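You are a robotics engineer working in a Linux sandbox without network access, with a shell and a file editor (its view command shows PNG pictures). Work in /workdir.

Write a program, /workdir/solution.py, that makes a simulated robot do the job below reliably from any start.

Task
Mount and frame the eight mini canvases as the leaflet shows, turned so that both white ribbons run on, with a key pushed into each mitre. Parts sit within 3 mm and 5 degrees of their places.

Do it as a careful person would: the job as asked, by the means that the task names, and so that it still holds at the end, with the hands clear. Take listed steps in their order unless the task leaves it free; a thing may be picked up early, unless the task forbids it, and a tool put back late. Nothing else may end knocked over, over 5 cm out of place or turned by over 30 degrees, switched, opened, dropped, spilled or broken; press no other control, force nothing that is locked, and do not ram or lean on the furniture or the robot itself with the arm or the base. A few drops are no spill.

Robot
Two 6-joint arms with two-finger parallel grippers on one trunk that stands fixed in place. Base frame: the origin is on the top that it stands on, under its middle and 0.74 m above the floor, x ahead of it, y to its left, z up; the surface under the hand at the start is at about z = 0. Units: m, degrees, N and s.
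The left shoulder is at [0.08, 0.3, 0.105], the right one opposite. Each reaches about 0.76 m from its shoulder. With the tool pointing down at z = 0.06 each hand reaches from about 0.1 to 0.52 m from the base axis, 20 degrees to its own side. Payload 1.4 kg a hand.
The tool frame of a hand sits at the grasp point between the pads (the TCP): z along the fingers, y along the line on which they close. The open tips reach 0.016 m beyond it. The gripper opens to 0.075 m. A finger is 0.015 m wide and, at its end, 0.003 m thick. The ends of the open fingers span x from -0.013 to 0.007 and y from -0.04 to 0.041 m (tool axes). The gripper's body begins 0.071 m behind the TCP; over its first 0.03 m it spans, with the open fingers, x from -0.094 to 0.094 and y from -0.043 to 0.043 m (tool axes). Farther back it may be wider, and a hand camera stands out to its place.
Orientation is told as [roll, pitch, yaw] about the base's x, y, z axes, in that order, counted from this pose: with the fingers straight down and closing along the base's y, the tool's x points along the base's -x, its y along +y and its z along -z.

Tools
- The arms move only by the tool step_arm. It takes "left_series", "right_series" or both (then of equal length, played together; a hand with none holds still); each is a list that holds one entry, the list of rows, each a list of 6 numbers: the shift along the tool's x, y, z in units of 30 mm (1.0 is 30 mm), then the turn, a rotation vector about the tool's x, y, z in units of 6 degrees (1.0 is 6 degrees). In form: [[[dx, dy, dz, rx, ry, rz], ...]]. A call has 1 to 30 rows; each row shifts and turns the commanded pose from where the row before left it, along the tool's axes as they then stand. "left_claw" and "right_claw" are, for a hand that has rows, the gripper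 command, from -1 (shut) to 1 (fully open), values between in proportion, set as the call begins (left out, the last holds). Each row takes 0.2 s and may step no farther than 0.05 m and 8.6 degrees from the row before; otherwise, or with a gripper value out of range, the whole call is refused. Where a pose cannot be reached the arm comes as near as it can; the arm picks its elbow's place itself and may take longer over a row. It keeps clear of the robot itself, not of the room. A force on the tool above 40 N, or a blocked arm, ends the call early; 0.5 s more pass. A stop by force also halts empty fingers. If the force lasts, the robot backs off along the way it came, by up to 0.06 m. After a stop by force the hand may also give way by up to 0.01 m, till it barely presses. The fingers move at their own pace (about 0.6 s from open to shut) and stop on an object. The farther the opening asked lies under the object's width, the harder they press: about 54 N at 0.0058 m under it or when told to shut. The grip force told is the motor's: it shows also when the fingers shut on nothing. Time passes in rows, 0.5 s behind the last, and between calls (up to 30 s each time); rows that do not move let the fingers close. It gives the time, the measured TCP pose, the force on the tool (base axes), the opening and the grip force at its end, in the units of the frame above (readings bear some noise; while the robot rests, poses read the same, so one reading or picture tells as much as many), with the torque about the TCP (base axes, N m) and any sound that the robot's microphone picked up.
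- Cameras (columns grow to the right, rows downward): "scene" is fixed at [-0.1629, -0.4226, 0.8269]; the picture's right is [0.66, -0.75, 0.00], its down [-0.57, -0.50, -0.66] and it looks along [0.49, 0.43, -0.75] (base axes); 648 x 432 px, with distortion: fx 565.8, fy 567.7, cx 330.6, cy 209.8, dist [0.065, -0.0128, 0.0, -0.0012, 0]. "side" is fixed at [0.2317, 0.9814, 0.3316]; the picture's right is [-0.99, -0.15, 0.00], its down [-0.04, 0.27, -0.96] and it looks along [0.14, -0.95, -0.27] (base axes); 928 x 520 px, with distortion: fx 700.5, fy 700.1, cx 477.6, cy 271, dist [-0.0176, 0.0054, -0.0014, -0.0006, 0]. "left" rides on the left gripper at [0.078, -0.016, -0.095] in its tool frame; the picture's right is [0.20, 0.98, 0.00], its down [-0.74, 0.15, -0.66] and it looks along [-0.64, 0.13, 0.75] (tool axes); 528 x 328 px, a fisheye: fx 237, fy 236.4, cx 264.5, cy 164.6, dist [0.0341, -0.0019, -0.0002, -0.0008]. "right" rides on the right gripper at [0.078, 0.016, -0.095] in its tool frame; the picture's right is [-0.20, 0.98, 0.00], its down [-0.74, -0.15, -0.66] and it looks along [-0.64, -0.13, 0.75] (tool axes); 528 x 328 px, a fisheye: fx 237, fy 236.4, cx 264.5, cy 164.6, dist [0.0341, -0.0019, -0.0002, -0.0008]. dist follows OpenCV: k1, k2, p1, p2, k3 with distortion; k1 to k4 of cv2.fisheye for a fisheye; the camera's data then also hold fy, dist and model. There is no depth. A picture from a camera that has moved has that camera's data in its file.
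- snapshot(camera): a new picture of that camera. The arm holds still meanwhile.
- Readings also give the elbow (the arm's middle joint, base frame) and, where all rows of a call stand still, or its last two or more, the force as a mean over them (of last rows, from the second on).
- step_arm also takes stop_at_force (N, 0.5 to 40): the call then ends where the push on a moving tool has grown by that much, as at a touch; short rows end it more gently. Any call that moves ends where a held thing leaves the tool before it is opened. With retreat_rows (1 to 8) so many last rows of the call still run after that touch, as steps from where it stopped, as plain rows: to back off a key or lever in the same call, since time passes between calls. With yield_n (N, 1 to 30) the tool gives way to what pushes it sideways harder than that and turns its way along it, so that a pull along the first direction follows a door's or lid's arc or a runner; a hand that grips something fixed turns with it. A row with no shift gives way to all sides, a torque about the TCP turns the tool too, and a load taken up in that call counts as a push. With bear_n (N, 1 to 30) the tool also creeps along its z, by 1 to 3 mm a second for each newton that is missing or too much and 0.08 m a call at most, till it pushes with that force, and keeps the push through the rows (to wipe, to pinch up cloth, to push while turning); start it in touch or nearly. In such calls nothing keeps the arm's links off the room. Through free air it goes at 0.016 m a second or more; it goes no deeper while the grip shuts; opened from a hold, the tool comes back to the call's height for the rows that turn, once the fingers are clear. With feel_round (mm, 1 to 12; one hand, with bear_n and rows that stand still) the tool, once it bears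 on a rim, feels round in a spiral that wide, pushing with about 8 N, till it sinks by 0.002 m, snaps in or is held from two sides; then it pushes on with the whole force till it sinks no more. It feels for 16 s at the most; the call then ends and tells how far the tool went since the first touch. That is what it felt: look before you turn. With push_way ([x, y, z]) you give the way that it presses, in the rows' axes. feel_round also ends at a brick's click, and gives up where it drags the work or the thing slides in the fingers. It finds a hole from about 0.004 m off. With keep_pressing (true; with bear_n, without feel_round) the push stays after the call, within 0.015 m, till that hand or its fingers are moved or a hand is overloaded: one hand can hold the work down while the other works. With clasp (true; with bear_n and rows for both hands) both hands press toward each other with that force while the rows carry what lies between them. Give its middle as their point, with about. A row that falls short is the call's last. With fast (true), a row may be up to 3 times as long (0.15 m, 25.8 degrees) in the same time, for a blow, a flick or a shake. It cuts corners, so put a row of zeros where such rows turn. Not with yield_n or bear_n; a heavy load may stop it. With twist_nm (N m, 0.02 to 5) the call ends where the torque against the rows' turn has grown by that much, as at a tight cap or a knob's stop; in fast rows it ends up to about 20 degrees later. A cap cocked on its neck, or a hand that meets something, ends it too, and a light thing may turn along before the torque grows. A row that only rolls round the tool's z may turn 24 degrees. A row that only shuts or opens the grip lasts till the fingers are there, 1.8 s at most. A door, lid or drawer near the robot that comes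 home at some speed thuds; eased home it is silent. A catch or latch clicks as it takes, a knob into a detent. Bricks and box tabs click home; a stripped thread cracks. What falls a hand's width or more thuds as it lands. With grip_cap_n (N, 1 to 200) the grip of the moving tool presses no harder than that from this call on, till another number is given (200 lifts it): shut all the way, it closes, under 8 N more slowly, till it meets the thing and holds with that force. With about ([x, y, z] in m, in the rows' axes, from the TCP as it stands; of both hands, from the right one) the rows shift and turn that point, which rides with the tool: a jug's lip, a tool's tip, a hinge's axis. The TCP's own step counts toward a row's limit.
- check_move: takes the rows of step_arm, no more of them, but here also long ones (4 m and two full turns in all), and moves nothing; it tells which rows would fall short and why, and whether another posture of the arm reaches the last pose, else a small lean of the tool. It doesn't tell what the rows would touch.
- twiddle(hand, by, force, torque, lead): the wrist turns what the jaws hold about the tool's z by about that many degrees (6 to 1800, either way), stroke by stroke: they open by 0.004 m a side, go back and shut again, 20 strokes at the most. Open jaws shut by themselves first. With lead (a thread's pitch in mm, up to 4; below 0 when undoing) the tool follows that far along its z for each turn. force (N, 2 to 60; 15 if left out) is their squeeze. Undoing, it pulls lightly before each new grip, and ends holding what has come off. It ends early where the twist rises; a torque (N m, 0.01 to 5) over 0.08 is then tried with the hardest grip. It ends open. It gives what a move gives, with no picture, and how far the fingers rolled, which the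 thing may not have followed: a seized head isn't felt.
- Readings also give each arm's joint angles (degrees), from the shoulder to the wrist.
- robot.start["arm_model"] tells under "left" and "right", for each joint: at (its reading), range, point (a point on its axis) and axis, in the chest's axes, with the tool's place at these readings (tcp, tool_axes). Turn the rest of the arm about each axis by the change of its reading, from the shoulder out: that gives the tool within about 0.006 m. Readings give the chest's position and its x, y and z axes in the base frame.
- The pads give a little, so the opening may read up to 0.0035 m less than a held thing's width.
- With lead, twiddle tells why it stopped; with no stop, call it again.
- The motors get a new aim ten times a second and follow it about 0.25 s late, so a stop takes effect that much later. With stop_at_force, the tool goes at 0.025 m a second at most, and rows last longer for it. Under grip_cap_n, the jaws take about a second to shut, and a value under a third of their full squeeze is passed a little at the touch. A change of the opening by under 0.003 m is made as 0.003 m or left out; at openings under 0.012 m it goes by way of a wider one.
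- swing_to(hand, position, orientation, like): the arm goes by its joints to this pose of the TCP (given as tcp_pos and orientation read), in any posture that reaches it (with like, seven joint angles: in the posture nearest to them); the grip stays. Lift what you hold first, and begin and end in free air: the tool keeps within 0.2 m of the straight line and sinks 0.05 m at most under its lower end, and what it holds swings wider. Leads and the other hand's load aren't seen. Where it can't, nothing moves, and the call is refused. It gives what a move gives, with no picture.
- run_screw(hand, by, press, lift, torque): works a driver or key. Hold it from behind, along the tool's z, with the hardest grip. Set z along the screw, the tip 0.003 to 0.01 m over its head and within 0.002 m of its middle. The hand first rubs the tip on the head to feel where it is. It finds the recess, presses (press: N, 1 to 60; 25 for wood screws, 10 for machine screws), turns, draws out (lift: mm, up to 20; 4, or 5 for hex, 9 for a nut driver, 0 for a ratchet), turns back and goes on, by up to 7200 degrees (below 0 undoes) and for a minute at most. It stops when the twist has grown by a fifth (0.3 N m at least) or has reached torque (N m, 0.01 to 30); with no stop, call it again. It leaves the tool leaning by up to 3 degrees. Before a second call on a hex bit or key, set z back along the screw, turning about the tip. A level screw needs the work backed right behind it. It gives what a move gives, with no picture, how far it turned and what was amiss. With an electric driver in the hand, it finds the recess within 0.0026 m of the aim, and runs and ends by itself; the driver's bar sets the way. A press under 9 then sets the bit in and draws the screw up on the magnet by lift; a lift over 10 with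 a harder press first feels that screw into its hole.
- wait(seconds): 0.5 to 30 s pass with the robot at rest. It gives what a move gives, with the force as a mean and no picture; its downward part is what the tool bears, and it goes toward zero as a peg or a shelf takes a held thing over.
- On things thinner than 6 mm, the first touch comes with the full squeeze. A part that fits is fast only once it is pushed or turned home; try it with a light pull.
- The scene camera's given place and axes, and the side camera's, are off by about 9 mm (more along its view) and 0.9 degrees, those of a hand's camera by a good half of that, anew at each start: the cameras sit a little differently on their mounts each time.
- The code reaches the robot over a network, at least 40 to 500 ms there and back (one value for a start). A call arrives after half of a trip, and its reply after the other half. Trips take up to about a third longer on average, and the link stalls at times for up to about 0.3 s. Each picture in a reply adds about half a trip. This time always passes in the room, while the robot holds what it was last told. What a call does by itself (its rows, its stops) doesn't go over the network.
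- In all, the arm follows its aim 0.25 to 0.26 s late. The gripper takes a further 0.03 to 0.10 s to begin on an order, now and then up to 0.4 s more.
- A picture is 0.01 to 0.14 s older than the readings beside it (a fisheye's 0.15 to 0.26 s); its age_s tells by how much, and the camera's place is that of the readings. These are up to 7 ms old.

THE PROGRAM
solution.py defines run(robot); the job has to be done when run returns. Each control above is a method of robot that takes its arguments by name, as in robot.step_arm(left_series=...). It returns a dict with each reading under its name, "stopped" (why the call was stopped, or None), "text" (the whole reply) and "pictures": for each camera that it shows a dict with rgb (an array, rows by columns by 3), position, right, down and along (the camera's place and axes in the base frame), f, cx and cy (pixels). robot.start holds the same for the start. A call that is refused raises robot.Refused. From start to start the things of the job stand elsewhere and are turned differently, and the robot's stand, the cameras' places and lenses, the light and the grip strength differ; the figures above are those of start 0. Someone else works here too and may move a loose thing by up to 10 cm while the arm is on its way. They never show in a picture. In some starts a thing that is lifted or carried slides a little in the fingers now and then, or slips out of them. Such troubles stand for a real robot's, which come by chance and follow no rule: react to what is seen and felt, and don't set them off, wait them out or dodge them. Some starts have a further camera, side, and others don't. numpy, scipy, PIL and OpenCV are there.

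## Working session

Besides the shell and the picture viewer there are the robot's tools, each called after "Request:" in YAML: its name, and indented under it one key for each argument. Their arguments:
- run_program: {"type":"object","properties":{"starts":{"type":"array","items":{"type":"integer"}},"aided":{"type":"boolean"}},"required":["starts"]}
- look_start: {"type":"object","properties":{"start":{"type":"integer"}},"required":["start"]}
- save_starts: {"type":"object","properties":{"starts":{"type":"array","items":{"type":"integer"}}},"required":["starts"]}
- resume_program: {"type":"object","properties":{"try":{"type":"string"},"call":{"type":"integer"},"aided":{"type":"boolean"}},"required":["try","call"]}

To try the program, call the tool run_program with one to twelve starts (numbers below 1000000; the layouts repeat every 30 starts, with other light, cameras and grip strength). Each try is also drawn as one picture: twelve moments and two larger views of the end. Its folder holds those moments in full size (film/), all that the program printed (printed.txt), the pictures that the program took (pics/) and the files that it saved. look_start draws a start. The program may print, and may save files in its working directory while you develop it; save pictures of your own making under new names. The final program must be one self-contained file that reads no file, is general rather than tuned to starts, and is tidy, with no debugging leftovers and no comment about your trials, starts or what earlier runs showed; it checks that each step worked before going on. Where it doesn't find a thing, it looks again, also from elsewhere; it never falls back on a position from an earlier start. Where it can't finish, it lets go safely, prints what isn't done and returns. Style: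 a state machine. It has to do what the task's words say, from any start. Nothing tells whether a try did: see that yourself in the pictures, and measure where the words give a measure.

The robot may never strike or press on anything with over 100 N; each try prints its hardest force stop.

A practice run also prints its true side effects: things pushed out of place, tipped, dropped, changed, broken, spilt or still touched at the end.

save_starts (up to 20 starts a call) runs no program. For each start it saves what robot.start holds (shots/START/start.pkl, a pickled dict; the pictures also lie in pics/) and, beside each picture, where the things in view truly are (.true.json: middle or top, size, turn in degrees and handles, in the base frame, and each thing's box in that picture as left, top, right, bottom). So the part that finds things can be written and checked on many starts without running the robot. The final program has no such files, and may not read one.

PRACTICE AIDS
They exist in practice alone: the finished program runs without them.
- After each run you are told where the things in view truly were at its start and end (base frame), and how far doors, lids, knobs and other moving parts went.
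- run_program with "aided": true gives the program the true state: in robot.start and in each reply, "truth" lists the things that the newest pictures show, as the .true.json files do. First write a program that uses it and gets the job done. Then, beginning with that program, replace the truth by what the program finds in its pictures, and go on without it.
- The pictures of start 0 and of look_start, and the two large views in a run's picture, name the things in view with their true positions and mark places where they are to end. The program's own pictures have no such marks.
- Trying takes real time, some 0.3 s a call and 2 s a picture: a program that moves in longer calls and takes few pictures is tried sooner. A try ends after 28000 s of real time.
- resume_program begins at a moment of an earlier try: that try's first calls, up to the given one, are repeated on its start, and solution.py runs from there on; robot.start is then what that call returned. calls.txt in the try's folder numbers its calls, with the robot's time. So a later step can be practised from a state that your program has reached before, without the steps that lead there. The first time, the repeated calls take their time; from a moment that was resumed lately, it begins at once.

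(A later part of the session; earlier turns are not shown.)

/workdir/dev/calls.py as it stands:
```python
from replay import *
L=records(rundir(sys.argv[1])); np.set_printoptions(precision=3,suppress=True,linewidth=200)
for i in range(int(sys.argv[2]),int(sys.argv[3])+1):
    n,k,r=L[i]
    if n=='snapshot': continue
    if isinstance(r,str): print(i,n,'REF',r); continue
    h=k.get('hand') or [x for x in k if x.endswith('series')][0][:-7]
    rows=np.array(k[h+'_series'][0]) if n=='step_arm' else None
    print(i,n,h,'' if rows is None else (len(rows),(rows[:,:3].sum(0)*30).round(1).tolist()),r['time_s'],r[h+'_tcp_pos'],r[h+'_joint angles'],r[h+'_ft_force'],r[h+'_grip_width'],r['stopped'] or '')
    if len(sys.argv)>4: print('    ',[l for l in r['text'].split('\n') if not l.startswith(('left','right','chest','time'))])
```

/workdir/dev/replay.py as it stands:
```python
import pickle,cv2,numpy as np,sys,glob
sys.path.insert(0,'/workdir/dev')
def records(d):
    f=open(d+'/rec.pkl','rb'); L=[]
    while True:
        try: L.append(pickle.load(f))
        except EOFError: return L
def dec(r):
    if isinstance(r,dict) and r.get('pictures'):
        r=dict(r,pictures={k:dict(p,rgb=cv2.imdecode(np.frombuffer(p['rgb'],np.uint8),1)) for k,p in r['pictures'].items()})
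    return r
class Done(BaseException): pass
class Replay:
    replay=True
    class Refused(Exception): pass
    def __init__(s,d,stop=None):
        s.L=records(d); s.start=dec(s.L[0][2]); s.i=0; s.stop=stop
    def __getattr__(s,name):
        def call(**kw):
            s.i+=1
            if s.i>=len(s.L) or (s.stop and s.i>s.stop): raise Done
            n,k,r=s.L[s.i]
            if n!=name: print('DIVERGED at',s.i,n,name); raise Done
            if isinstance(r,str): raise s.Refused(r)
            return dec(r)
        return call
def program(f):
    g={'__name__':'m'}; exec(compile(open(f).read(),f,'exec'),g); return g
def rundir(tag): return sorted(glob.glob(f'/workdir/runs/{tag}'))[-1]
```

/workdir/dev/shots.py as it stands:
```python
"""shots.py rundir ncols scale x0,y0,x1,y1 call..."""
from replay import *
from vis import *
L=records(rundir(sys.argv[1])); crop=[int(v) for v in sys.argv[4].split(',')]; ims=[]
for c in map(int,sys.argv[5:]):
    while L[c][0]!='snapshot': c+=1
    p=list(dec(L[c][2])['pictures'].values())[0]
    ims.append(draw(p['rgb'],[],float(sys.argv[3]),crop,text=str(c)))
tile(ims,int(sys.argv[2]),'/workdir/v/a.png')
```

```bash
cd /workdir; cat src/h_planner.py; cat /tmp/k1.py; cat /tmp/k2.py; cat dev/snap.py
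```

```text
# --------------------------------------------------------------------------------------
# Planning: clearances, ways through the air, grips
# --------------------------------------------------------------------------------------

PARKED = np.array([0, -30, 100, 70, 90, 0]) * DEG
PINCH = np.array([-0.001, 0, 0.011])  # the middle of the pads' ends, in the tool's axes
TIP_CORNERS = np.array([(x, 0, FINGER_TIP) for x in FINGER[0, 1:3]])
TIP_HEIGHT = {"canvas": 0.005, "long bar": 0.007, "short bar": 0.007, "key": 0.0105}
FETCH_HEIGHT = 0.005  # of the tips, on a key that is not taken by its ends
ROLLING_DEPTH = 0.009  # how far down the pads reach on a part that has to be rolled
PICK_GAPS, RELEASE_GAP = (0.008, 0.012, 0.016), 0.006  # how much wider than the part the fingers stand
PICK_HOVER, PLACE_HOVER = 0.05, 0.04
SPOT_HEIGHT = 0.003  # over the table, of the poses at which a part is planned to be set down
DRAG_LENGTHS = (0.045, 0.075)
AIR_GAPS, TIGHT_GAP = (0.012, 0.006), 0.0012  # the second of the gaps on a way is the last resort
CHANCE = np.random.default_rng(0)

ARM_BALLS = {  # link: balls (x, y, z, radius) with some room to spare
    1: np.array([(0, 0, z, 0.05) for z in (0.06, 0.12, 0.18, 0.264)]),
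    2: np.array([(-0.06, 0, z, 0.045) for z in (0.04, 0.11, 0.18, 0.245)]),
    3: np.array([(0, 0, 0.04, 0.045), (-0.05, 0, 0.074, 0.042), (-0.09, 0, 0.074, 0.042)]),
}
UPPER_ARM_GIRTH = (0, 0.066, 0.17), (0.037, 0.025, 0.025)  # its radius along its length, toward the hand


@functools.cache
def hand_balls(opening, side):
    balls = [(x, y, -0.085, 0.032) for x in (-0.066, -0.043, -0.02) for y in (-0.035, 0.035)]
    balls += [(-0.044, 0, -0.13, 0.042), (-0.044, 0, -0.166, 0.042),
              (0.083, -0.017 * side, -0.101, 0.022), (0.035, -0.01 * side, -0.118, 0.018)]
    for z in (0.0148, 0.011, 0.006, -0.002, -0.011, -0.025, -0.043, -0.064):
        front, back, inner, outer = (np.interp(-z, -FINGER[:, 0], FINGER[:, i]) for i in range(1, 5))
        radius = (outer - inner) / 2
        balls += [(x, sign * (opening / 2 + inner + radius), z, radius)
                  for x in np.linspace(front - radius, (back if z > -0.06 else -0.094) + radius, 3) for sign in (1, -1)]
    return np.array(balls)


def load_balls(part, in_hand):
    """Points round a part that is held at this pose in the tool's axes."""
    x, y, height = part.size
    points = list(itertools.product(np.linspace(-x, x, 2 + int(x / 0.012)), (-y, y), (0, height)))
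    return np.c_[apply(in_hand, points), np.zeros(len(points))]


def placed_balls(frames, hand):
    """The balls (postures, n, 4) of an arm whose hand is covered by the balls `hand`; these come last."""
    placed = []
    for link, balls in [*ARM_BALLS.items(), (6, hand)]:
        centres = apply(frames[link], balls[:, :3])
        placed.append(np.concatenate([centres, np.broadcast_to(balls[:, 3:], (len(centres), len(balls), 1))], -1))
    return np.concatenate(placed, 1)


def arm_balls(arm, q, hand):
    return placed_balls([arm.foot() @ T for T in links(q + arm.bend(q), arm.side)[:6]] + [arm.tool(q)], hand)


def ball_gaps(a, b):
    return (np.linalg.norm(a[:, :, None, :3] - b[:, None, :, :3], axis=-1) - a[:, :, None, 3] - b[:, None, :, 3]
            ).min((1, 2))


def standing(x, y, half_x, half_y, height):
    return shift(x, y, height / 2), (half_x, half_y, height / 2)


def bench_boxes(scene):
    """What stands round the board: the walls, the leaflet and the neighbouring kit's leaflet.

    While the board's place is unknown, all beyond the space between the arms counts as taken.
    """
    if scene.board.pose is None:
        return [standing(0.99, 0, 0.5, 2, 0.12), standing(1.05, 0, 0.5, 2, 2),
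                standing(0, -0.91, 2, 0.5, 2), standing(0, 0.91, 2, 0.5, 2)]
    boxes = [standing(0.925, 0, 0.5, 2, 2), standing(0, -1.11, 2, 0.5, 2)]
    for low, high in (scene.leaflet_places[[0, -1]] + (-LEAFLET_HALF, LEAFLET_HALF), (0.41, 1.0)):
        y, half = (low + high) / 2, (high - low) / 2 + 0.003
        boxes += [(LEAFLET_PLANE @ shift(0.018, y, LEAFLET_LENGTH / 2), (0.02, half, LEAFLET_LENGTH / 2)),
                  standing(0.37, y, 0.06, half, 0.12), standing(0.33, y, 0.1, half, 0.005)]
    return [(scene.board.pose @ T, half) for T, half in boxes]


def board_boxes(board):
    """The board, and the trays of the neighbouring kit."""
    boxes = [standing(0, 0, *JIG_HALF, BOARD_TOP), standing(-0.042, 0.424, 0.058, 0.076, 0.013),
             standing(-0.041, 0.428, 0.049, 0.07, 0.032), standing(0.081, 0.423, 0.029, 0.075, 0.009),
             standing(0.085, 0.425, 0.022, 0.068, 0.026), standing(0.055, 0.63, 0.15, 0.095, 0.065)]
    boxes += [standing(x, y, 0.017, 0.017, BLOCK_TOP) for x, y in BLOCKS]
    boxes += [standing(x, y, 0.004, 0.004, DOWEL_TOP) for x, y in DOWELS]
    return [(board @ T, half) for T, half in boxes]


def robot_boxes():
    """The leaning mast with its foot, and the arms' feet, whose plates are as tall as the controller takes them."""
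    boxes = [(shift(0.028) @ turn(1, -21 * DEG), (0.018, 0.016, 1)), standing(0, 0, 0.043, 0.043, 0.05)]
    return boxes + [standing(*shoulder(side)[:2], *size) for side in (1, -1)
                    for size in ((0.033, 0.033, 0.13), (0.024, 0.095, 0.049))]


class Room:
    """What an arm has to keep clear of. With `parked`, the other arm is taken to be out of the way."""

    def __init__(self, scene, arm, without=(), parked=False):
        self.arm, other = arm, scene.other(arm)
        self.table = 0.0 if arm.load else 0.002  # a part may sit deeper in the fingers than was meant
        self.robot, self.tall = robot_boxes(), bench_boxes(scene)
        self.plates = [standing(*shoulder(side)[:2], 0.038, 0.1, 0.055) for side in (1, -1)]
        self.low = [part.box() for part in scene.parts if part.pose is not None and not part.holder
                    and part not in without]
        if scene.board.pose is not None:
            self.low += board_boxes(scene.board.pose)
        body = hand_balls(FULL_OPENING, other.side)
        self.other = arm_balls(other, (PARKED if parked else other.q)[None], np.vstack([body[:10], body[10::7]]))

    def gaps(self, q, opening):
        """The least clearance at each of the postures q."""
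        return self.each_gap(q, hand_balls(round(opening, 3), self.arm.side)).min(1)

    def each_gap(self, q, hand):
        """For each posture, the clearances from the table, low things, tall ones, the other arm and the robot itself.

        The table, whose height is sure, may come nearer than other things; the robot itself has to stay farther off.
        """
        balls = arm_balls(self.arm, q, hand)
        centres, radii = balls[..., :3].reshape(-1, 3), balls[..., 3].ravel()
        heights, from_low = centres[:, 2] - radii, np.ones(len(radii))
        low = heights < 0.08
        if low.any():
            from_low[low] = box_distance(centres[low], self.low + self.plates) - radii[low]
        gaps = np.array([6 * (heights - self.table), from_low, box_distance(centres, self.tall) - radii])
        gaps = gaps.reshape(3, len(q), -1).min(2).T
        return np.c_[gaps, ball_gaps(balls, self.other) - 0.01, self.own_gaps(q, hand) / 3]

    def own_gaps(self, q, hand):
        """How far the forearm and the hand are from where the controller, going by its readings, would stop them."""
        frames = links(q, self.arm.side)
        balls = placed_balls(frames, hand)[:, 4:]
        local = (balls[..., :3] - frames[1][:, None, :3, 3]) @ frames[1][:, :3, :3]
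        along = np.clip(local[..., 2], 0, 0.17)
        upper_arm = np.linalg.norm(local - along[..., None] * (0, 0, 1), axis=-1) - np.interp(along, *UPPER_ARM_GIRTH)
        body = box_distance(balls[..., :3].reshape(-1, 3), self.robot).reshape(len(q), -1)
        return (np.minimum(upper_arm - 0.009, body - 0.016) - balls[..., 3]).min(1)

    def is_free(self, path, hand, gap):
        """Whether a way through joint waypoints is clear by the gap and keeps above the things on the table.

        Only near its ends may it pass things as closely as it does there.
        """
        steps = [np.linspace(a, b, int(abs((b - a) * (1, 1, 1, 0.6, 0.5, 0.4)).max() / (1.6 * DEG)) + 2)
                 for a, b in itertools.pairwise(path)]
        q = np.vstack(steps)
        balls = arm_balls(self.arm, q, hand)
        heights = (balls[..., 2] - balls[..., 3]).min(1)
        if heights.min() < min(0.045, heights[0], heights[-1]) - 0.002:
            return False
        away = np.linalg.norm(balls[:, None, -1, :3] - balls[[0, -1], -1, :3], axis=-1)
        least = (self.each_gap(q[[0, -1]], hand) - 0.001 + 0.06 * np.maximum(away - 0.05, 0)[..., None]).min(1)
        least = np.minimum(least, gap)
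        return all((self.each_gap(q[first::4], hand) >= least[first::4]).all() for first in range(min(4, len(q))))

    def way(self, start, goal, opening, load):
        """Joint waypoints from start to goal, or None."""
        def raised(q, angle):
            return q - np.array([0, 1, 0, -0.6, 0, 0]) * angle * DEG

        def length(path):
            return np.linalg.norm(np.diff(path, axis=0) * (1, 1, 0.8, 0.5, 0.5, 0.4), axis=1).sum()

        hand = np.vstack([hand_balls(round(opening, 3), self.arm.side), load])
        middle = (start + goal) / 2
        paths = [[], *([raised(middle, a)] for a in (5, 12)), *([raised(start, a), raised(goal, a)] for a in (6, 14))]
        for _ in range(250):
            ends = np.array([start, goal])
            if CHANCE.random() < 0.4:
                ends = start + np.sort(CHANCE.uniform(-0.3, 1.3, (2, 6)).clip(0, 1), 0) * (goal - start)
            ends += CHANCE.random((2, 1)) ** 1.5 * (PARKED - ends) * (0, 1, 1, 1, 1, 0)
            ends += CHANCE.random() * CHANCE.normal(size=(2, 6)) * np.array([20, 10, 13, 13, 8, 33]) * DEG
            paths.append(list(ends) if CHANCE.random() < 0.6 else [ends.mean(0)])
        paths = [np.array([start, *np.clip(np.reshape(vias, (-1, 6)), JOINT_LOW + 3 * DEG, JOINT_HIGH - 3 * DEG), goal])
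                 for vias in paths]
        paths.sort(key=length)
        return next((path[1:] for gap in AIR_GAPS for path in paths if self.is_free(path, hand, gap)), None)


def strain(q, elbow):
    """How awkward postures are: infinite beyond the arm's limits, small in the middle of them.

    Toward full stretch the true `elbow` angle parts from its reading, till the calibration no longer holds.
    """
    margin = np.minimum(q - JOINT_LOW, JOINT_HIGH - q).min(-1)
    bend, apart = np.minimum(q[..., 2], elbow) - np.arctan2(FOREARM_DROP, FOREARM), abs(q[..., 2] - elbow)
    cost = (np.maximum(0, 1 - margin / (12 * DEG)) ** 2 + 3 * np.maximum(0, 1 - bend / (55 * DEG)) ** 2
            + np.maximum(0, apart / (4 * DEG) - 3) ** 2
            + 0.5 * ((q[..., 4] - np.pi / 2) / (45 * DEG)) ** 2 + 0.1 * (q[..., 1] / (60 * DEG)) ** 2)
    return np.where((margin > 2.5 * DEG) & (bend > 10 * DEG) & (apart < 18 * DEG), cost, np.inf)


@functools.cache
def grips(kind, height, rolled, awkward):
    """Tool poses in a part's axes, and what speaks against each.

    Skew and leaning ones only serve to fetch a part. `awkward` adds those for parts that are hard to get at.
    """
    yaws = {"canvas": [a + b for a in (0, 90, 180, 270) for b in (0, -12, 12, -24, 24)],
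            "key": range(0, 360, 15)}.get(kind, (0, 180))
    offsets = {"canvas": {0: 0, 0.016: 1.0}, "key": {0: 0},
               "long bar": {0.025: 0, 0.045: 0.3, 0: 0.5, 0.065: 0.8, -0.025: 1.0, -0.05: 1.5, 0.105: 4, -0.09: 4},
               "short bar": {0: 0, 0.02: 0.3, -0.02: 0.2, 0.045: 2}}[kind]
    odd_stances = {}  # the lean and the tips' height
    if awkward:
        offsets |= {"canvas": {0.020: 3.5}, "key": {0.005: 0.7, -0.005: 0.7}}.get(kind, {})
        leans = (0, 8, -8) if kind == "canvas" else (0, 11, -11, 22, -22)
        odd_stances = {(lean, 0.5 * height): 0.5 + 0.08 * abs(lean) for lean in leans} | {(0, height - 0.004): 2.0}
    pitches = (0, -10, -20, -32, -42, 10, 20, 28, 36, 43, 48) + awkward * (-5, -15, -26, -37)
    pitches += (51,) * (awkward and kind != "key")
    poses, costs = [], []
    for yaw, pitch, offset in itertools.product(yaws, pitches, offsets):
        skew, tilted = abs(wrap(yaw, 90)), DOWN @ turn(1, -pitch * DEG)
        if skew > 20 and offset:
            continue
        x, z = apply(tilted, PINCH)[0], apply(tilted, TIP_CORNERS)[:, 2].min()
        upright = FETCH_HEIGHT if kind == "key" and yaw % 180 != 90 else TIP_HEIGHT[kind]
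        for (lean, tip), cost in (odd_stances | {(0, height - ROLLING_DEPTH if rolled else upright): 0}).items():
            poses.append(turn(2, yaw * DEG) @ shift(-x - offset, 0, tip) @ turn(0, lean * DEG) @ shift(z=-z) @ tilted)
            costs.append(offsets[offset] + cost + (pitch / 30) ** 2 + (skew > 0) * (0.6 + 0.02 * min(skew, 24)))
    return np.array(poses), np.array(costs)


@functools.cache
def touches(size):
    """Tool poses in a part's axes at which the tips stand on its top. A hand that leans sideways reaches farthest."""
    rim = np.array(list(itertools.product((-1, 0, 1), repeat=2))) * np.subtract(size[:2], 0.004)
    poses, (spots, step) = [], (rim, 30) if size[0] > 0.02 else ([(0, 0)], 10)
    stances = [(pitch, 0) for pitch in (0, 15, -15, 30, -30, 45)] + [(0, lean) for lean in (42, -42, 56, -56)]
    for spot, yaw, (pitch, lean) in itertools.product(spots, range(0, 360, step), stances):
        tilted = DOWN @ turn(1, -pitch * DEG) @ turn(0, lean * DEG)
        corners = apply(tilted, TIP_CORNERS)
        lowest = corners.mean(0) if lean else corners[corners[:, 2].argmin()]
        poses.append(flat(*spot, yaw * DEG, size[2]) @ shift(*-lowest) @ tilted)
    return np.array(poses)


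def grip_width(part, grip):
    return abs(grip[..., :3, 1]) @ (np.array(part.size) * (2, 2, 1))


def is_square(part, grip):
    """Whether the pads lie on the faces by which the part is put on."""
    faces = {"canvas": [0, 1], "key": [0]}.get(part.kind, [1])
    return abs(grip[..., faces, 1]).max(-1) > np.cos(5 * DEG)


def pick_poses(tool):
    """From the hover down to the grip, along the fingers."""
    return tool[..., None, :, :] @ np.array([shift(z=-PICK_HOVER * share) for share in (1, 0.3, 0)])


def place_poses(tool):
    """From the hover straight down to the place."""
    return np.array([shift(z=PLACE_HOVER * share) for share in (1, 0.3, 0)]) @ tool[..., None, :, :]


def lies_flat(T):
    """Whether a part at this pose lies on the table itself."""
    return tilt_of(T) < 8 * DEG and T[2, 3] < 0.004


# An arm takes a part with a grip (a tool pose in the part's axes) and puts it at a goal. That is
# one of the part's seats or, with `seat` None, a free spot on the table.
Carry = collections.namedtuple("Carry", "cost arm grip goal seat")


class Planner:
    """Finds the easiest way to bring a part to one of the seats."""

    def __init__(self, scene, part, seats, awkward=False):
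        self.part, self.seats = part, seats
        self.rooms = {arm: Room(scene, arm, [part], parked=True) for arm in scene.arms}
        self.goals = np.array([scene.board.pose @ seat @ shift(z=0.004 * (part.kind == "key")) for seat in seats])
        self.grips, costs = grips(part.kind, part.size[2], part.roll > 0, awkward)
        self.grip_costs = costs + 0.3 * part.setbacks * np.random.default_rng(part.setbacks).random(len(costs))

    def costs(self, arm, poses, grips, taking, thorough=True, shut=False):
        """How hard it is to take or put the part at each pose with each grip; `thorough` minds what is in the way."""
        moves = [pick_poses] if taking else [pick_poses, place_poses] if self.part.roll else [place_poses]
        tools = np.concatenate([move(poses[:, None] @ grips) for move in moves], -3)
        q, hand = arm.joints(tools), hand_balls(0.03, arm.side)
        costs = strain(q, backward(tools, arm.side)[..., 2]).max(-1) * (0.5 if taking else 1)
        costs[(tools[..., -1, 2, :3] @ hand[:, :3].T - hand[:, 3]).min(-1) + tools[..., -1, 2, 3] < 0] = np.inf
        openings = (grip_width(self.part, grips).round(3) + (min(PICK_GAPS) if taking else RELEASE_GAP)) * (not shut)
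        for opening in np.unique(openings) if thorough else ():
            able = np.isfinite(costs) & (openings == opening)
            if able.any():
                gaps = self.rooms[arm].gaps(q[able].reshape(-1, 6), opening).reshape(able.sum(), -1).min(1)
                costs[able] += np.where(gaps > TIGHT_GAP, taking * np.maximum(0, 1 - gaps / 0.007), np.inf)
        return costs

    def holds(self, usable):
        """The ways to have the part in a hand: an arm, the easiest of the usable grips, and their costs."""
        part, holds = self.part, []
        if part.holder:
            return [(part.holder, inv(part.pose)[None], np.zeros(1))] * bool(usable(inv(part.pose)))
        chosen = usable(self.grips)
        for arm in self.rooms:
            costs = self.grip_costs[chosen] + self.costs(arm, part.pose[None], self.grips[chosen], True)[0]
            easiest = np.argsort(costs)[:min(120, np.isfinite(costs).sum())]
            holds.append((arm, self.grips[chosen][easiest], costs[easiest]))
        return [hold for hold in holds if len(hold[1])]

    def seating(self, arm, grips):
        """How hard it is to put the part on each seat with each grip.

        Pressing needs room from the robot itself, and a camera that looks nearly level aims badly.
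        """
        costs = self.costs(arm, self.goals, grips, False, False) + 3 * (-grips[:, 2, 2] < np.cos(40 * DEG))
        able = np.isfinite(costs)
        if able.any():
            gaps = self.rooms[arm].own_gaps(arm.joints((self.goals[:, None] @ grips)[able]), hand_balls(0.03, arm.side))
            costs[able] += np.where(gaps > 0.004, 3 * np.maximum(0, 1 - gaps / 0.016), np.inf)
        return costs

    @staticmethod
    def best(holds, goals, putting):
        """The easiest carry to one of the goals, with that goal's index in place of a seat."""
        carries = [Carry(np.inf, None, None, None, 0)]
        for arm, poses, costs in holds:
            totals = costs + putting(arm, poses)
            goal, grip = np.unravel_index(totals.argmin(), totals.shape)
            carries.append(Carry(totals[goal, grip], arm, poses[grip], goals[goal], goal))
        return min(carries, key=lambda carry: carry.cost)

    def direct(self):
        holds = [] if self.part.roll else self.holds(lambda poses: is_square(self.part, poses))
        carry = self.best(holds, self.goals, self.seating)
        return carry._replace(seat=self.seats[carry.seat])

    def by_way_of(self, spots, clutter):
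        """The easiest carry to one of the spots, counting what it takes to go on from there."""
        holds = self.holds(lambda poses: np.ones(poses.shape[:-2], bool))
        grips, costs = (values[is_square(self.part, self.grips)] for values in (self.grips, self.grip_costs))
        seating = {arm: costs + self.seating(arm, grips).min(0) for arm in self.rooms}

        def total(index, thorough):
            there = np.min([(costs + self.costs(arm, spots[index], poses, False, thorough)).min(1)
                            for arm, poses, costs in holds], 0)
            onward = 8 + 10 * np.linalg.norm(spots[index, :2, 3] - (0.25, 0), axis=1)
            for arm in () if self.part.roll else self.rooms:
                taking = self.costs(arm, shift(z=-SPOT_HEIGHT) @ spots[index], grips, True, thorough)
                onward = np.minimum(onward, (seating[arm] + taking).min(1))
            return 0.8 + 0.4 * there + onward + clutter[index]

        bounds, cost, best = total(slice(None), False) if holds and len(spots) else [], np.inf, 0
        for tried, i in enumerate(np.argsort(bounds)[:150]):
            if bounds[i] < cost and (tried < 30 or cost > bounds[i] + 3):
                cost, best = min((cost, best), (total([i], True)[0], i))
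        spot = spots[best:best + 1]
        carry = self.best(holds if cost < np.inf else [], spot, lambda arm, poses: self.costs(arm, spot, poses, False))
        return carry._replace(cost=cost, seat=None)

    def dragging(self, length):
        """The easiest way to draw the part along the table, by its top, to where it can be taken."""
        part, room, tools = self.part, next(iter(self.rooms.values())), touches(self.part.size)
        goals = np.array([shift(*step) @ part.pose for step in circle(length)])
        rims = apply(goals, skin(part.shape, 150)[1])
        blocked = box_distance(rims.reshape(-1, 3), room.low + room.tall).reshape(len(goals), -1).min(1) < 0.005
        taking = np.min([(self.grip_costs + self.costs(arm, goals, self.grips, True)).min(1) for arm in self.rooms], 0)
        onward = np.where(blocked, np.inf, taking)[:, None]
        holds = [(arm, tools, self.costs(arm, part.pose[None], tools, True, shut=True)[0]) for arm in self.rooms]
        carry = self.best(holds, goals, lambda arm, poses: onward + self.costs(arm, goals, poses, True, shut=True))
        return carry._replace(seat=None)
import sys,time; sys.path.insert(0,'/workdir/dev')
from snap import *
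from vis import *
g=load(); globals().update(g); rows=[]
for tag in sys.argv[2:]:
    try: M=Moments(g,tag)
    except Exception as e: print(tag,e); continue
    for c,st in M.S.items():
        if any(s is None for _,s,_ in st['parts'][:12]) or 'take_in' not in st['stack']: continue
        if any(h for _,_,h in st['parts']): continue
        sc,arm,pic,part,st=M.at(c); sc.observe(arm,pic,sc.nearby(arm,.3)); view=View(sc,arm,pic); eye=pic.pose[:3,3]
        for seat in seats('key')[::2]:
            T=sc.board.pose@seat
            full=any(p.kind=='key' and p.seat is not None and np.linalg.norm((p.seat-seat)[:3,3])<.01 for p in sc.parts)
            if tag=='042_start294' and c>460 and seat[0,3]>0 and seat[1,3]>0: full=False
            top=grid(*(np.linspace(-0.5,0.5,7)*h for h in KEY_HALF),KEY_HEIGHT).reshape(-1,3); P=apply(T,top)
            d=np.linalg.norm(P[0]-eye)
            if view.shows(P).mean()<.9 or d>.4: continue
            col=pic.lookup(pic.pixels(P),view.hsv)
            W=apply(T,np.array([(s*x,y,0.01) for s in (1,-1) for x in (.018,.022,.026) for y in (-.003,0,.003)]))
            # wood along both bars
            bt=sc.board.pose; sx,sy=np.sign(seat[:2,3])
            W=apply(bt,[(sx*(FRAME_HALF[0]+a),sy*(FRAME_HALF[1]-b),.034) for a in (-.005,0,.005) for b in (.025,.03,.035)]+[(sx*(FRAME_HALF[0]-b),sy*(FRAME_HALF[1]+a),.034) for a in (-.005,0,.005) for b in (.025,.03,.035)])
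            w=pic.lookup(pic.pixels(W),view.hsv)[view.shows(W)]
            if len(w)<4: continue
            k=col.copy(); k[:,0]=wrap(k[:,0],360)
            u=pic.pixels(P.mean(0)[None])[0].astype(int); im=np.pad(pic.rgb,((30,30),(30,30),(0,0)))[u[1]:u[1]+60,u[0]:u[0]+60].astype(np.uint8)
            rows.append(dict(tag=tag,c=c,full=full,d=d,up=unit(eye-P[0])[2],like=likeness(col,'key').mean(),k=np.median(k,0),w=np.median(w,0),col=k,im=im))
pickle.dump(rows,open(sys.argv[1],'wb')); print(len(rows))
import pickle,numpy as np,cv2
R=pickle.load(open('/tmp/k1a.pkl','rb'))+pickle.load(open('/tmp/k1b.pkl','rb'))
np.set_printoptions(precision=2,suppress=True,linewidth=200)
for full in (True,False):
    S=[r for r in R if r['full']==full]; print(full,len(S))
    for n,f in (('like',lambda r:r['like']),('hue',lambda r:r['k'][0]),('dhue',lambda r:r['k'][0]-r['w'][0]),('sat',lambda r:r['k'][1]),('sat/w',lambda r:r['k'][1]/r['w'][1]),('val/w',lambda r:r['k'][2]/r['w'][2])):
        print('  ',n,np.percentile([f(r) for r in S],[0,2,10,50,90,98,100]))
W=900; im=np.full((600,W,3),255,np.uint8)
for r in R:
    x=int((r['k'][0]-r['w'][0]+30)*W/45); y=int(600-r['k'][1]/r['w'][1]*400)
    cv2.circle(im,(x,y),4,(0,0,255) if r['full'] else (255,0,0),-1 if r['like']>.6 else 1)
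for h in range(-30,15,5): cv2.putText(im,str(h),(int((h+30)*W/45),595),0,.5,(0,0,0))
for s in (.5,.75,1,1.25): cv2.putText(im,str(s),(0,int(600-s*400)),0,.5,(0,0,0))
cv2.imwrite('/workdir/v/a.png',im)
for r in R:
    if not r['full'] and r['like']>.45: print(r['tag'],r['c'],round(r['d'],2),round(r['up'],2),round(r['like'],2),r['k'],r['w'])
"""snap.py rundir... : replays a run with its own program; stores the whole scene before each picture is used (rundir/snaps.pkl)"""
from replay import *
import io,contextlib
def snaps(d):
    g=program(d+'/solution.py'); R=Replay(d); out={}; old=g['Scene'].snapshot; J=[]
    oi=g['Job'].__init__
    def init(s,r): oi(s,r); J.append(s)
    g['Job'].__init__=init
    def snap(self,arm):
        import inspect
        r=old(self,arm); st=[f.function for f in inspect.stack(0)[1:6] if f.function not in('f','<module>','run','_main')]
        A=lambda a:{k:np.copy(v) if isinstance(v,np.ndarray) else v for k,v in vars(a).items() if k not in('robot','belief','load')}
        j=J[0]
        out[R.i]=dict(stack=st,arm=arm.name,arms=[A(a) for a in self.arms],cov=self.belief.covariance.astype(np.float64).copy(),board=self.board.pose,leaf=self.leaflet_places,
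            parts=[(p.pose,p.seat,p.holder and p.holder.name) for p in self.parts],rolls=[getattr(p,'roll',0) for p in self.parts],part=j.part and self.parts.index(j.part),grip=j.carry and j.carry.grip,seat=j.carry and j.carry.seat,misses=j.misses)
        return r
    g['Scene'].snapshot=snap
    with contextlib.redirect_stdout(io.StringIO()):
        try: g['run'](R)
        except Done: pass
    pickle.dump(out,open(d+'/snaps.pkl','wb')); return out
class Moments:
    def __init__(s,g,tag):
        s.g=g; s.d=rundir(tag); s.L=records(s.d); s.S=pickle.load(open(s.d+'/snaps.pkl','rb'))
        class R: start=dec(s.L[0][2])
        if len(R.start['pictures'])<2: R.start=program(s.d+'/solution.py')['_START']
        s.R=R
    def at(s,c):
        g=s.g; st=s.S[c]; sc=g['Scene'](s.R); sc.belief.covariance=st['cov'].copy(); sc.board.pose=st['board']; sc.leaflet_places=st['leaf']
        arms={a.name:a for a in sc.arms}
        for a,v in zip(sc.arms,st['arms']): vars(a).update({k:np.copy(x) if isinstance(x,np.ndarray) else x for k,x in v.items()})
        for p,(T,seat,h) in zip(sc.parts,st['parts']):
            p.pose,p.seat,p.holder=T,seat,arms.get(h)
            if h: arms[h].load=p
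        for p,r in zip(sc.parts,st.get('rolls',[])): p.lay(r)
        arm=arms[st['arm']]; pic=g['Picture'](list(dec(s.L[c][2])['pictures'].values())[0]); pic.pose=arm.camera()
        return sc,arm,pic,None if st['part'] is None else sc.parts[st['part']],st
if __name__=='__main__':
    for t in sys.argv[1:]: print(t,len(snaps(rundir(t))))
```

```bash
cd /workdir; export OMP_NUM_THREADS=1 OPENBLAS_NUM_THREADS=1; python /tmp/k2.py; tail -40 runs/042_start294/out.txt 2>/dev/null || ls; python dev/calls.py 042_start294 450 480
```

```text
True 149
   like [0.69 0.77 0.94 0.99 1.   1.   1.  ]
   hue [17.26 18.1  19.17 21.27 22.43 23.27 25.05]
   dhue [-12.71 -12.18 -10.42  -8.81  -7.17  -6.28  -3.64]
   sat [0.19 0.21 0.25 0.35 0.42 0.45 0.48]
   sat/w [0.37 0.46 0.53 0.68 0.78 0.83 0.92]
   val/w [0.35 0.4  0.45 0.53 0.63 0.69 0.75]
False 111
   like [0.   0.   0.   0.06 0.4  0.51 0.68]
   hue [ -0.04  26.3   28.    29.64  32.08  38.66 133.75]
   dhue [-29.97  -3.82  -1.83  -0.49   1.59   4.61 102.62]
   sat [0.01 0.06 0.19 0.52 0.58 0.66 0.69]
   sat/w [0.02 0.12 0.35 1.   1.15 1.27 1.38]
   val/w [0.29 0.35 0.47 0.84 1.   1.11 1.17]
020_start73 426 0.31 0.74 0.54 [28.62  0.49  0.88] [28.91  0.52  1.04]
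022_start114 394 0.21 0.63 0.53 [27.39  0.51  0.85] [28.76  0.57  0.93]
035_start277 399 0.22 0.98 0.46 [28.48  0.51  0.66] [30.67  0.53  1.24]
042_start294 395 0.2 0.64 0.45 [27.28  0.53  0.77] [28.6   0.56  0.93]
042_start294 462 0.22 0.99 0.68 [27.33  0.48  0.57] [28.29  0.46  1.18]
[430 775s] grip -> lift 0.0227 
[432 778s] lift -> bring  
[434 782s] bring -> aim key (0.406 0.017 0.072 y-135 t0) left cost 0.03 pitch 20 seat (0.404 0.017 0.028 y-135 t0) sb0 
[441 790s] aim -> ease_in [ 0.08 -0.56  4.70  0.37 -0.09 -0.03] m0 n1 [-1.7  0.6 -0.3] 
[441 790s] ease_in -> press [ 0.08 -0.56  4.70  0.37 -0.09 -0.03] m0 n0 [-1.7  0.6 -0.3] 
[443 792s]    push [ 0.  0. -3.] [ 0.13 -0.19  0.25  0.48 -0.08 -0.08] [-0.2  1.3  4.9]
[443 792s] press -> release [ 0.13 -0.19  0.25  0.48 -0.08 -0.08] m0 n0 [-0.2  1.3  4.9] 
[446 796s] release -> choose [ 0.18 -0.18  0.26  0.41  0.01 -0.10] m0 n0 [ 0.2  0.3 -2.5] 
[446 796s] choose -> approach key (0.491 0.378 0.000 y-165 t0) left cost 0.87 pitch 10 STAGE (0.254 0.404 0.003 y-163 t0) sb0 
[449 802s] approach -> descend [  1.23  -0.89 -50.03  -0.04  -0.18  -0.06] 
[451 804s] descend -> grip [-1.19 -1.29 -0.34  0.03  0.08  0.14] 
[453 808s] grip -> lift 0.011 
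[455 811s] !! lift Interrupted stopped in row 7 (left hand): the held thing left the tool; the commanded pose is now the measured one
[457 813s]    LOST key True
[458 815s] recover -> search  
[460 819s] search -> search missing key 
[462 823s]    found key (0.406 0.306 0.024 y-45 t0) fallen roll 0
[462 823s] search -> search missing  
[462 823s] choose -> approach key (0.406 0.306 0.024 y-45 t0) left cost 1.93 pitch 10 STAGE (0.239 0.468 0.003 y23 t0) sb1 
[465 834s] approach -> choose [ -1.68  -1.46 -50.38  -0.83  -0.47   1.55] 
[465 834s] choose -> approach key (0.482 -0.048 0.000 y-52 t0) right cost 0.99 pitch 20 STAGE (0.126 -0.011 0.003 y-19 t0) sb0 
[469 845s] approach -> descend [  0.09  -4.49 -49.41   0.46  -0.01   0.75] 
[471 848s] descend -> grip [ 0.09 -0.42  1.19 -0.22  0.10 -0.24] 
[472 850s] grip -> lift 0.0227 
[474 852s] lift -> bring  
[476 857s] bring -> set_down key (0.126 -0.013 0.044 y-19 t0) right cost 0.81 pitch 20 STAGE (0.126 -0.011 0.003 y-19 t0) sb0 
[480 864s] set_down -> choose  
[480 864s] choose -> approach key (0.128 -0.012 0.000 y-18 t0) left cost 0.01 pitch 0 seat (0.247 0.306 0.028 y45 t0) sb0 
[484 874s] approach -> descend [ -1.57  -0.52 -48.25   0.01   0.06  -0.43] 
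[486 877s] descend -> grip [ 1.16 -1.55 -0.35  0.04  0.24  0.17] 
[487 879s] grip -> lift 0.0229 
[489 882s] lift -> bring  
[491 886s] bring -> aim key (0.249 0.306 0.070 y45 t0) left cost 0.00 pitch 0 seat (0.247 0.306 0.028 y45 t0) sb0 
[504 901s] aim -> ease_in [-1.10  1.00  5.48 -0.21  1.33  0.16] m0 n4 [-0.7 -0.1  0.7] 
[504 901s] ease_in -> press [-1.10  1.00  5.48 -0.21  1.33  0.16] m0 n0 [-0.7 -0.1  0.7] 
[506 904s]    push [ 0.  0. -3.] [-0.72  1.02  0.80 -0.13  0.47  0.40] [1.3 0.3 6.1]
[506 904s] press -> release [-0.72  1.02  0.80 -0.13  0.47  0.40] m0 n0 [1.3 0.3 6.1] 
[509 908s] release -> choose [-0.64  0.92  0.74 -0.14  0.39  0.49] m0 n0 [-0.8 -0.2 -2.5] 
[509 908s] choose -> inspect  
[511 911s] inspect -> None pu0.7/0.5 bl0.6/0.2 te0.5/0.2 gr0.5/0.2 pi0.4/0.6 re0.6/0.2 or0.4/0.5 ye0.5/0.2 lo0.3/0.9 lo0.1/0.3 sh0.3/0.1 sh0.3/0.4 ke1.0/0.6 ke0.5/0.6 ke1.2/1.2 ke1.3/0.7 
450 step_arm left (7, [-6.1, -2.1, 59.1]) 804.3 [0.4826, 0.3877, 0.0214] [-11.4, 45.3, 0.0, 64.5, 66.1, 91.4, 2.4] [0.0, -1.3, 1.5] 0.0297 
452 step_arm left (3, [-2.1, -3.8, -15.2]) 806.1 [0.483, 0.3874, 0.0212] [-11.4, 45.3, 0.0, 64.5, 66.0, 91.4, 2.4] [1.3, 0.3, -0.6] 0.015 
453 step_arm left (3, [-0.3, -0.4, 0.2]) 807.5 [0.4831, 0.3874, 0.0211] [-11.3, 45.3, 0.0, 64.5, 66.1, 91.4, 2.4] [-0.5, -0.2, 0.7] 0.011 
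454 step_arm left (8, [-4.0, 0.4, -46.7]) 810.0 [0.4836, 0.3866, 0.066] [-11.3, 45.6, 0.0, 53.9, 76.7, 91.4, 2.5] [-1.4, -1.0, -0.3] 0.0 stopped in row 7 (left hand): the held thing left the tool; the commanded pose is now the measured one
455 swing_to left  810.9 [0.4835, 0.3865, 0.066] [-11.3, 45.5, 0.0, 54.0, 76.6, 91.4, 2.5] [0.3, 0.2, 0.3] 0.0 
456 swing_to left  811.8 [0.4835, 0.3865, 0.066] [-11.3, 45.5, 0.0, 54.0, 76.6, 91.4, 2.5] [-0.1, 0.0, 0.1] 0.0 
457 swing_to right  812.7 [0.2781, -0.3018, 0.2595] [-0.7, -30.0, 0.0, 100.4, 69.9, 89.6, -0.7] [-0.2, 0.0, -0.8] 0.0299 
458 step_arm left (9, [-7.1, 0.1, -33.1]) 815.2 [0.4903, 0.3875, 0.1009] [-11.2, 48.9, 0.0, 39.8, 86.4, 91.4, 2.5] [-6.1, -1.3, -3.0] 0.0 
459 step_arm left (13, [30.9, 48.8, -101.5]) 818.9 [0.4568, 0.4119, 0.1998] [1.7, 26.8, 0.0, 65.2, 76.3, 126.4, -43.8] [5.8, -1.1, 2.4] 0.0121 
461 step_arm left (10, [-132.1, -27.3, -10.1]) 823.0 [0.4821, 0.2901, 0.1536] [17.1, 15.6, 0.0, 91.4, 54.8, 117.1, -90.4] [4.5, -1.3, 1.6] 0.0121 
463 swing_to left  830.5 [0.4828, 0.2897, 0.1544] [17.2, 15.5, 0.0, 91.3, 54.7, 117.2, -90.6] [-0.1, 0.6, 0.6] 0.0121 
464 step_arm left (15, [45.0, -96.3, 41.2]) 834.2 [0.3933, 0.3261, 0.1024] [-2.2, 19.2, 0.0, 86.5, 73.3, 83.2, -48.5] [-3.4, -0.8, -1.6] 0.029 
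466 step_arm left (14, [32.5, -55.0, -189.8]) 839.9 [0.284, 0.2991, 0.2655] [0.4, -30.2, 0.0, 100.1, 68.3, 90.2, 0.0] [0.8, 1.3, 3.1] 0.029 
467 swing_to right  840.8 [0.2785, -0.3019, 0.2609] [-0.7, -30.0, 0.0, 100.1, 69.9, 89.6, -0.7] [0.1, 1.1, -1.1] 0.0299 
468 step_arm right (17, [-131.0, 202.3, 313.6]) 845.0 [0.4583, -0.044, 0.078] [31.9, 35.3, 0.0, 69.2, 53.7, 86.8, -3.2] [-5.8, -2.8, -0.6] 0.0398 
470 step_arm right (6, [17.0, 3.2, 57.2]) 847.6 [0.4687, -0.0295, 0.03] [32.6, 40.8, 0.0, 71.0, 46.5, 86.5, -3.1] [0.7, 0.5, 1.2] 0.0398 
472 step_arm right (3, [-7.3, -4.9, -14.0]) 849.8 [0.469, -0.0303, 0.031] [32.5, 40.7, 0.0, 71.0, 46.6, 86.6, -3.1] [-0.2, -0.4, 2.3] 0.0227 
473 step_arm right (8, [-28.1, 0.9, -66.5]) 852.1 [0.4698, -0.0315, 0.0859] [32.4, 39.4, 0.0, 60.7, 57.5, 86.6, -3.1] [-0.4, -0.6, -2.3] 0.0227 
475 step_arm right (14, [206.5, 311.6, -58.4]) 856.8 [0.108, 0.0016, 0.077] [80.1, -2.6, 0.0, 118.4, 41.9, 91.3, 10.7] [1.3, 2.4, 0.9] 0.0227 
477 step_arm right (10, [23.0, -1.8, 52.0]) 860.2 [0.1085, 0.0025, 0.0322] [80.3, 0.8, 0.0, 125.8, 31.4, 91.8, 11.0] [1.2, -1.0, 6.1] 0.0227 
478 step_arm right (3, [-4.1, -0.3, -8.5]) 861.5 [0.1091, 0.0032, 0.0325] [80.2, 0.7, 0.0, 125.8, 31.2, 91.7, 10.9] [-0.4, 0.3, -0.2] 0.0297 
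479 step_arm right (8, [-26.7, 1.2, -57.0]) 863.9 [0.11, 0.0014, 0.0811] [80.0, -3.0, 0.0, 117.9, 42.7, 91.7, 10.8] [0.5, -0.3, -2.1] 0.0297 
```

```bash
cd /workdir; export OMP_NUM_THREADS=1 OPENBLAS_NUM_THREADS=1; python dev/shots.py 042_start294 2 1.5 0,0,528,328 448 460 462 465; cat dev/ed.py; cat dev/resume.py; cat dev/vis.py
```

```text
def sub(f,a,b,n=1):
    f='/workdir/'+(f if '/' in f else __import__('glob').glob('/workdir/src/'+f+'_*.py')[0][9:])
    s=open(f).read(); assert s.count(a)>=1,(f,a); assert n!=1 or s.count(a)==1,('many',f,a); open(f,'w').write(s.replace(a,b))
def between(f,a,b,new):
    f='/workdir/'+(f if '/' in f else __import__('glob').glob('/workdir/src/'+f+'_*.py')[0][9:])
    s=open(f).read(); i=s.index(a); j=s.index(b,i) if b else len(s); open(f,'w').write(s[:i]+new+s[j:])
"""resume.py tag call state [extra.py] : solution.py that goes on from a snapshot of an earlier run (needs its snaps.pkl)"""
from replay import *
import base64,zlib
tag,call,state=sys.argv[1],int(sys.argv[2]),sys.argv[3]
d=rundir(tag); S=pickle.load(open(d+'/snaps.pkl','rb')); st=S[call]; L=records(d); start=dec(L[0][2])
start={k:v for k,v in start.items() if k not in('text','arm_model')}
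start['pictures']={k:dict(p,rgb=np.zeros_like(p['rgb'])) for k,p in start['pictures'].items() if k in('left','right')}
blob=base64.b85encode(zlib.compress(pickle.dumps((st,start)))).decode()
src=''.join(open(f).read().rstrip('\n')+'\n\n\n' for f in sorted(glob.glob('/workdir/src/*.py')))
src+='''
import base64,zlib,pickle
_ST,_START=pickle.loads(zlib.decompress(base64.b85decode(%r)))
def _main(robot):
    robot.start=_START; st=_ST; j=Job(robot); sc=j.scene
    sc.belief.covariance=st['cov'].copy(); sc.board.pose=st['board']; sc.leaflet_places=st['leaf']; arms={a.name:a for a in sc.arms}
    for a,v in zip(sc.arms,st['arms']): vars(a).update(v)
    for p,(T,seat,h) in zip(sc.parts,st['parts']):
        p.pose,p.seat,p.holder=T,seat,arms.get(h)
        if h: arms[h].load=p
    for p,r in zip(sc.parts,st.get('rolls',[])): p.lay(r)
    j.survey=sv=Survey(sc); sv.bare[:]=sv.map[...,1]<sc.board.pose[1,3]+.33
    j.part=None if st['part'] is None else sc.parts[st['part']]
    j.carry=Carry(0,arms[st['arm']],st['grip'],None if st['seat'] is None else sc.board.pose@st['seat'],st['seat'])
    j.stage=[p for p in sc.parts if p.seat is None][0].kind; j.looks_left=6
    if 'prepare' in globals(): prepare(j)
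    j.wake=getattr(j,%r); j.run()
'''%(blob,state)
if len(sys.argv)>4: src+=open(sys.argv[4]).read()
src+=open('/workdir/dev/hooks.py').read()+open('/workdir/dev/harness.py').read()
open('/workdir/solution.py','w').write(src); compile(src,'s','exec'); print(d,st['stack'],len(src))
import pickle,sys,glob,os
def load(*names,**over):
    g={'__name__':'m'}
    for n in names or [os.path.basename(f)[:-3] for f in sorted(glob.glob('/workdir/src/*.py'))]: exec(compile(open(f'/workdir/src/{n}.py').read(),f'/workdir/src/{n}.py','exec'),g)
    return g
import cv2,numpy as np
def dots(fit):
    return [(o.place(fit.pose(i))[0],fit.errors.get(i,np.zeros(len(o.points)))) for i,o in fit.outlines.items()]
def draw(rgb,D,scale=3,crop=None,gamma=.7,text=''):
    im=(255*(np.clip(rgb,0,255)/255)**gamma).astype(np.uint8)
    im=cv2.resize(im,None,fx=scale,fy=scale,interpolation=cv2.INTER_CUBIC)
    for px,er in D:
        for p,e in zip(px,er):
            cv2.circle(im,tuple(int(v) for v in np.round(((p+.5)*scale-.5)*16)),16 if scale<3 else 20,(0,255,0) if abs(e)<1 else (255,0,0),-1,cv2.LINE_AA,4)
    if crop: im=im[max(0,int(crop[1]*scale)):int(crop[3]*scale),max(0,int(crop[0]*scale)):int(crop[2]*scale)]
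    im=np.ascontiguousarray(im[...,::-1])
    if text: cv2.putText(im,text,(3,14),0,.5,(0,0,0),3); cv2.putText(im,text,(3,14),0,.5,(0,255,255),1)
    return im
def tile(ims,n,fn):
    h=max(i.shape[0] for i in ims); w=max(i.shape[1] for i in ims)
    ims=[cv2.copyMakeBorder(i,0,h-i.shape[0],0,w-i.shape[1],0) for i in ims]
    while len(ims)%n: ims.append(ims[0]*0)
    cv2.imwrite(fn,np.vstack([np.hstack(ims[i:i+n]) for i in range(0,len(ims),n)]))
```

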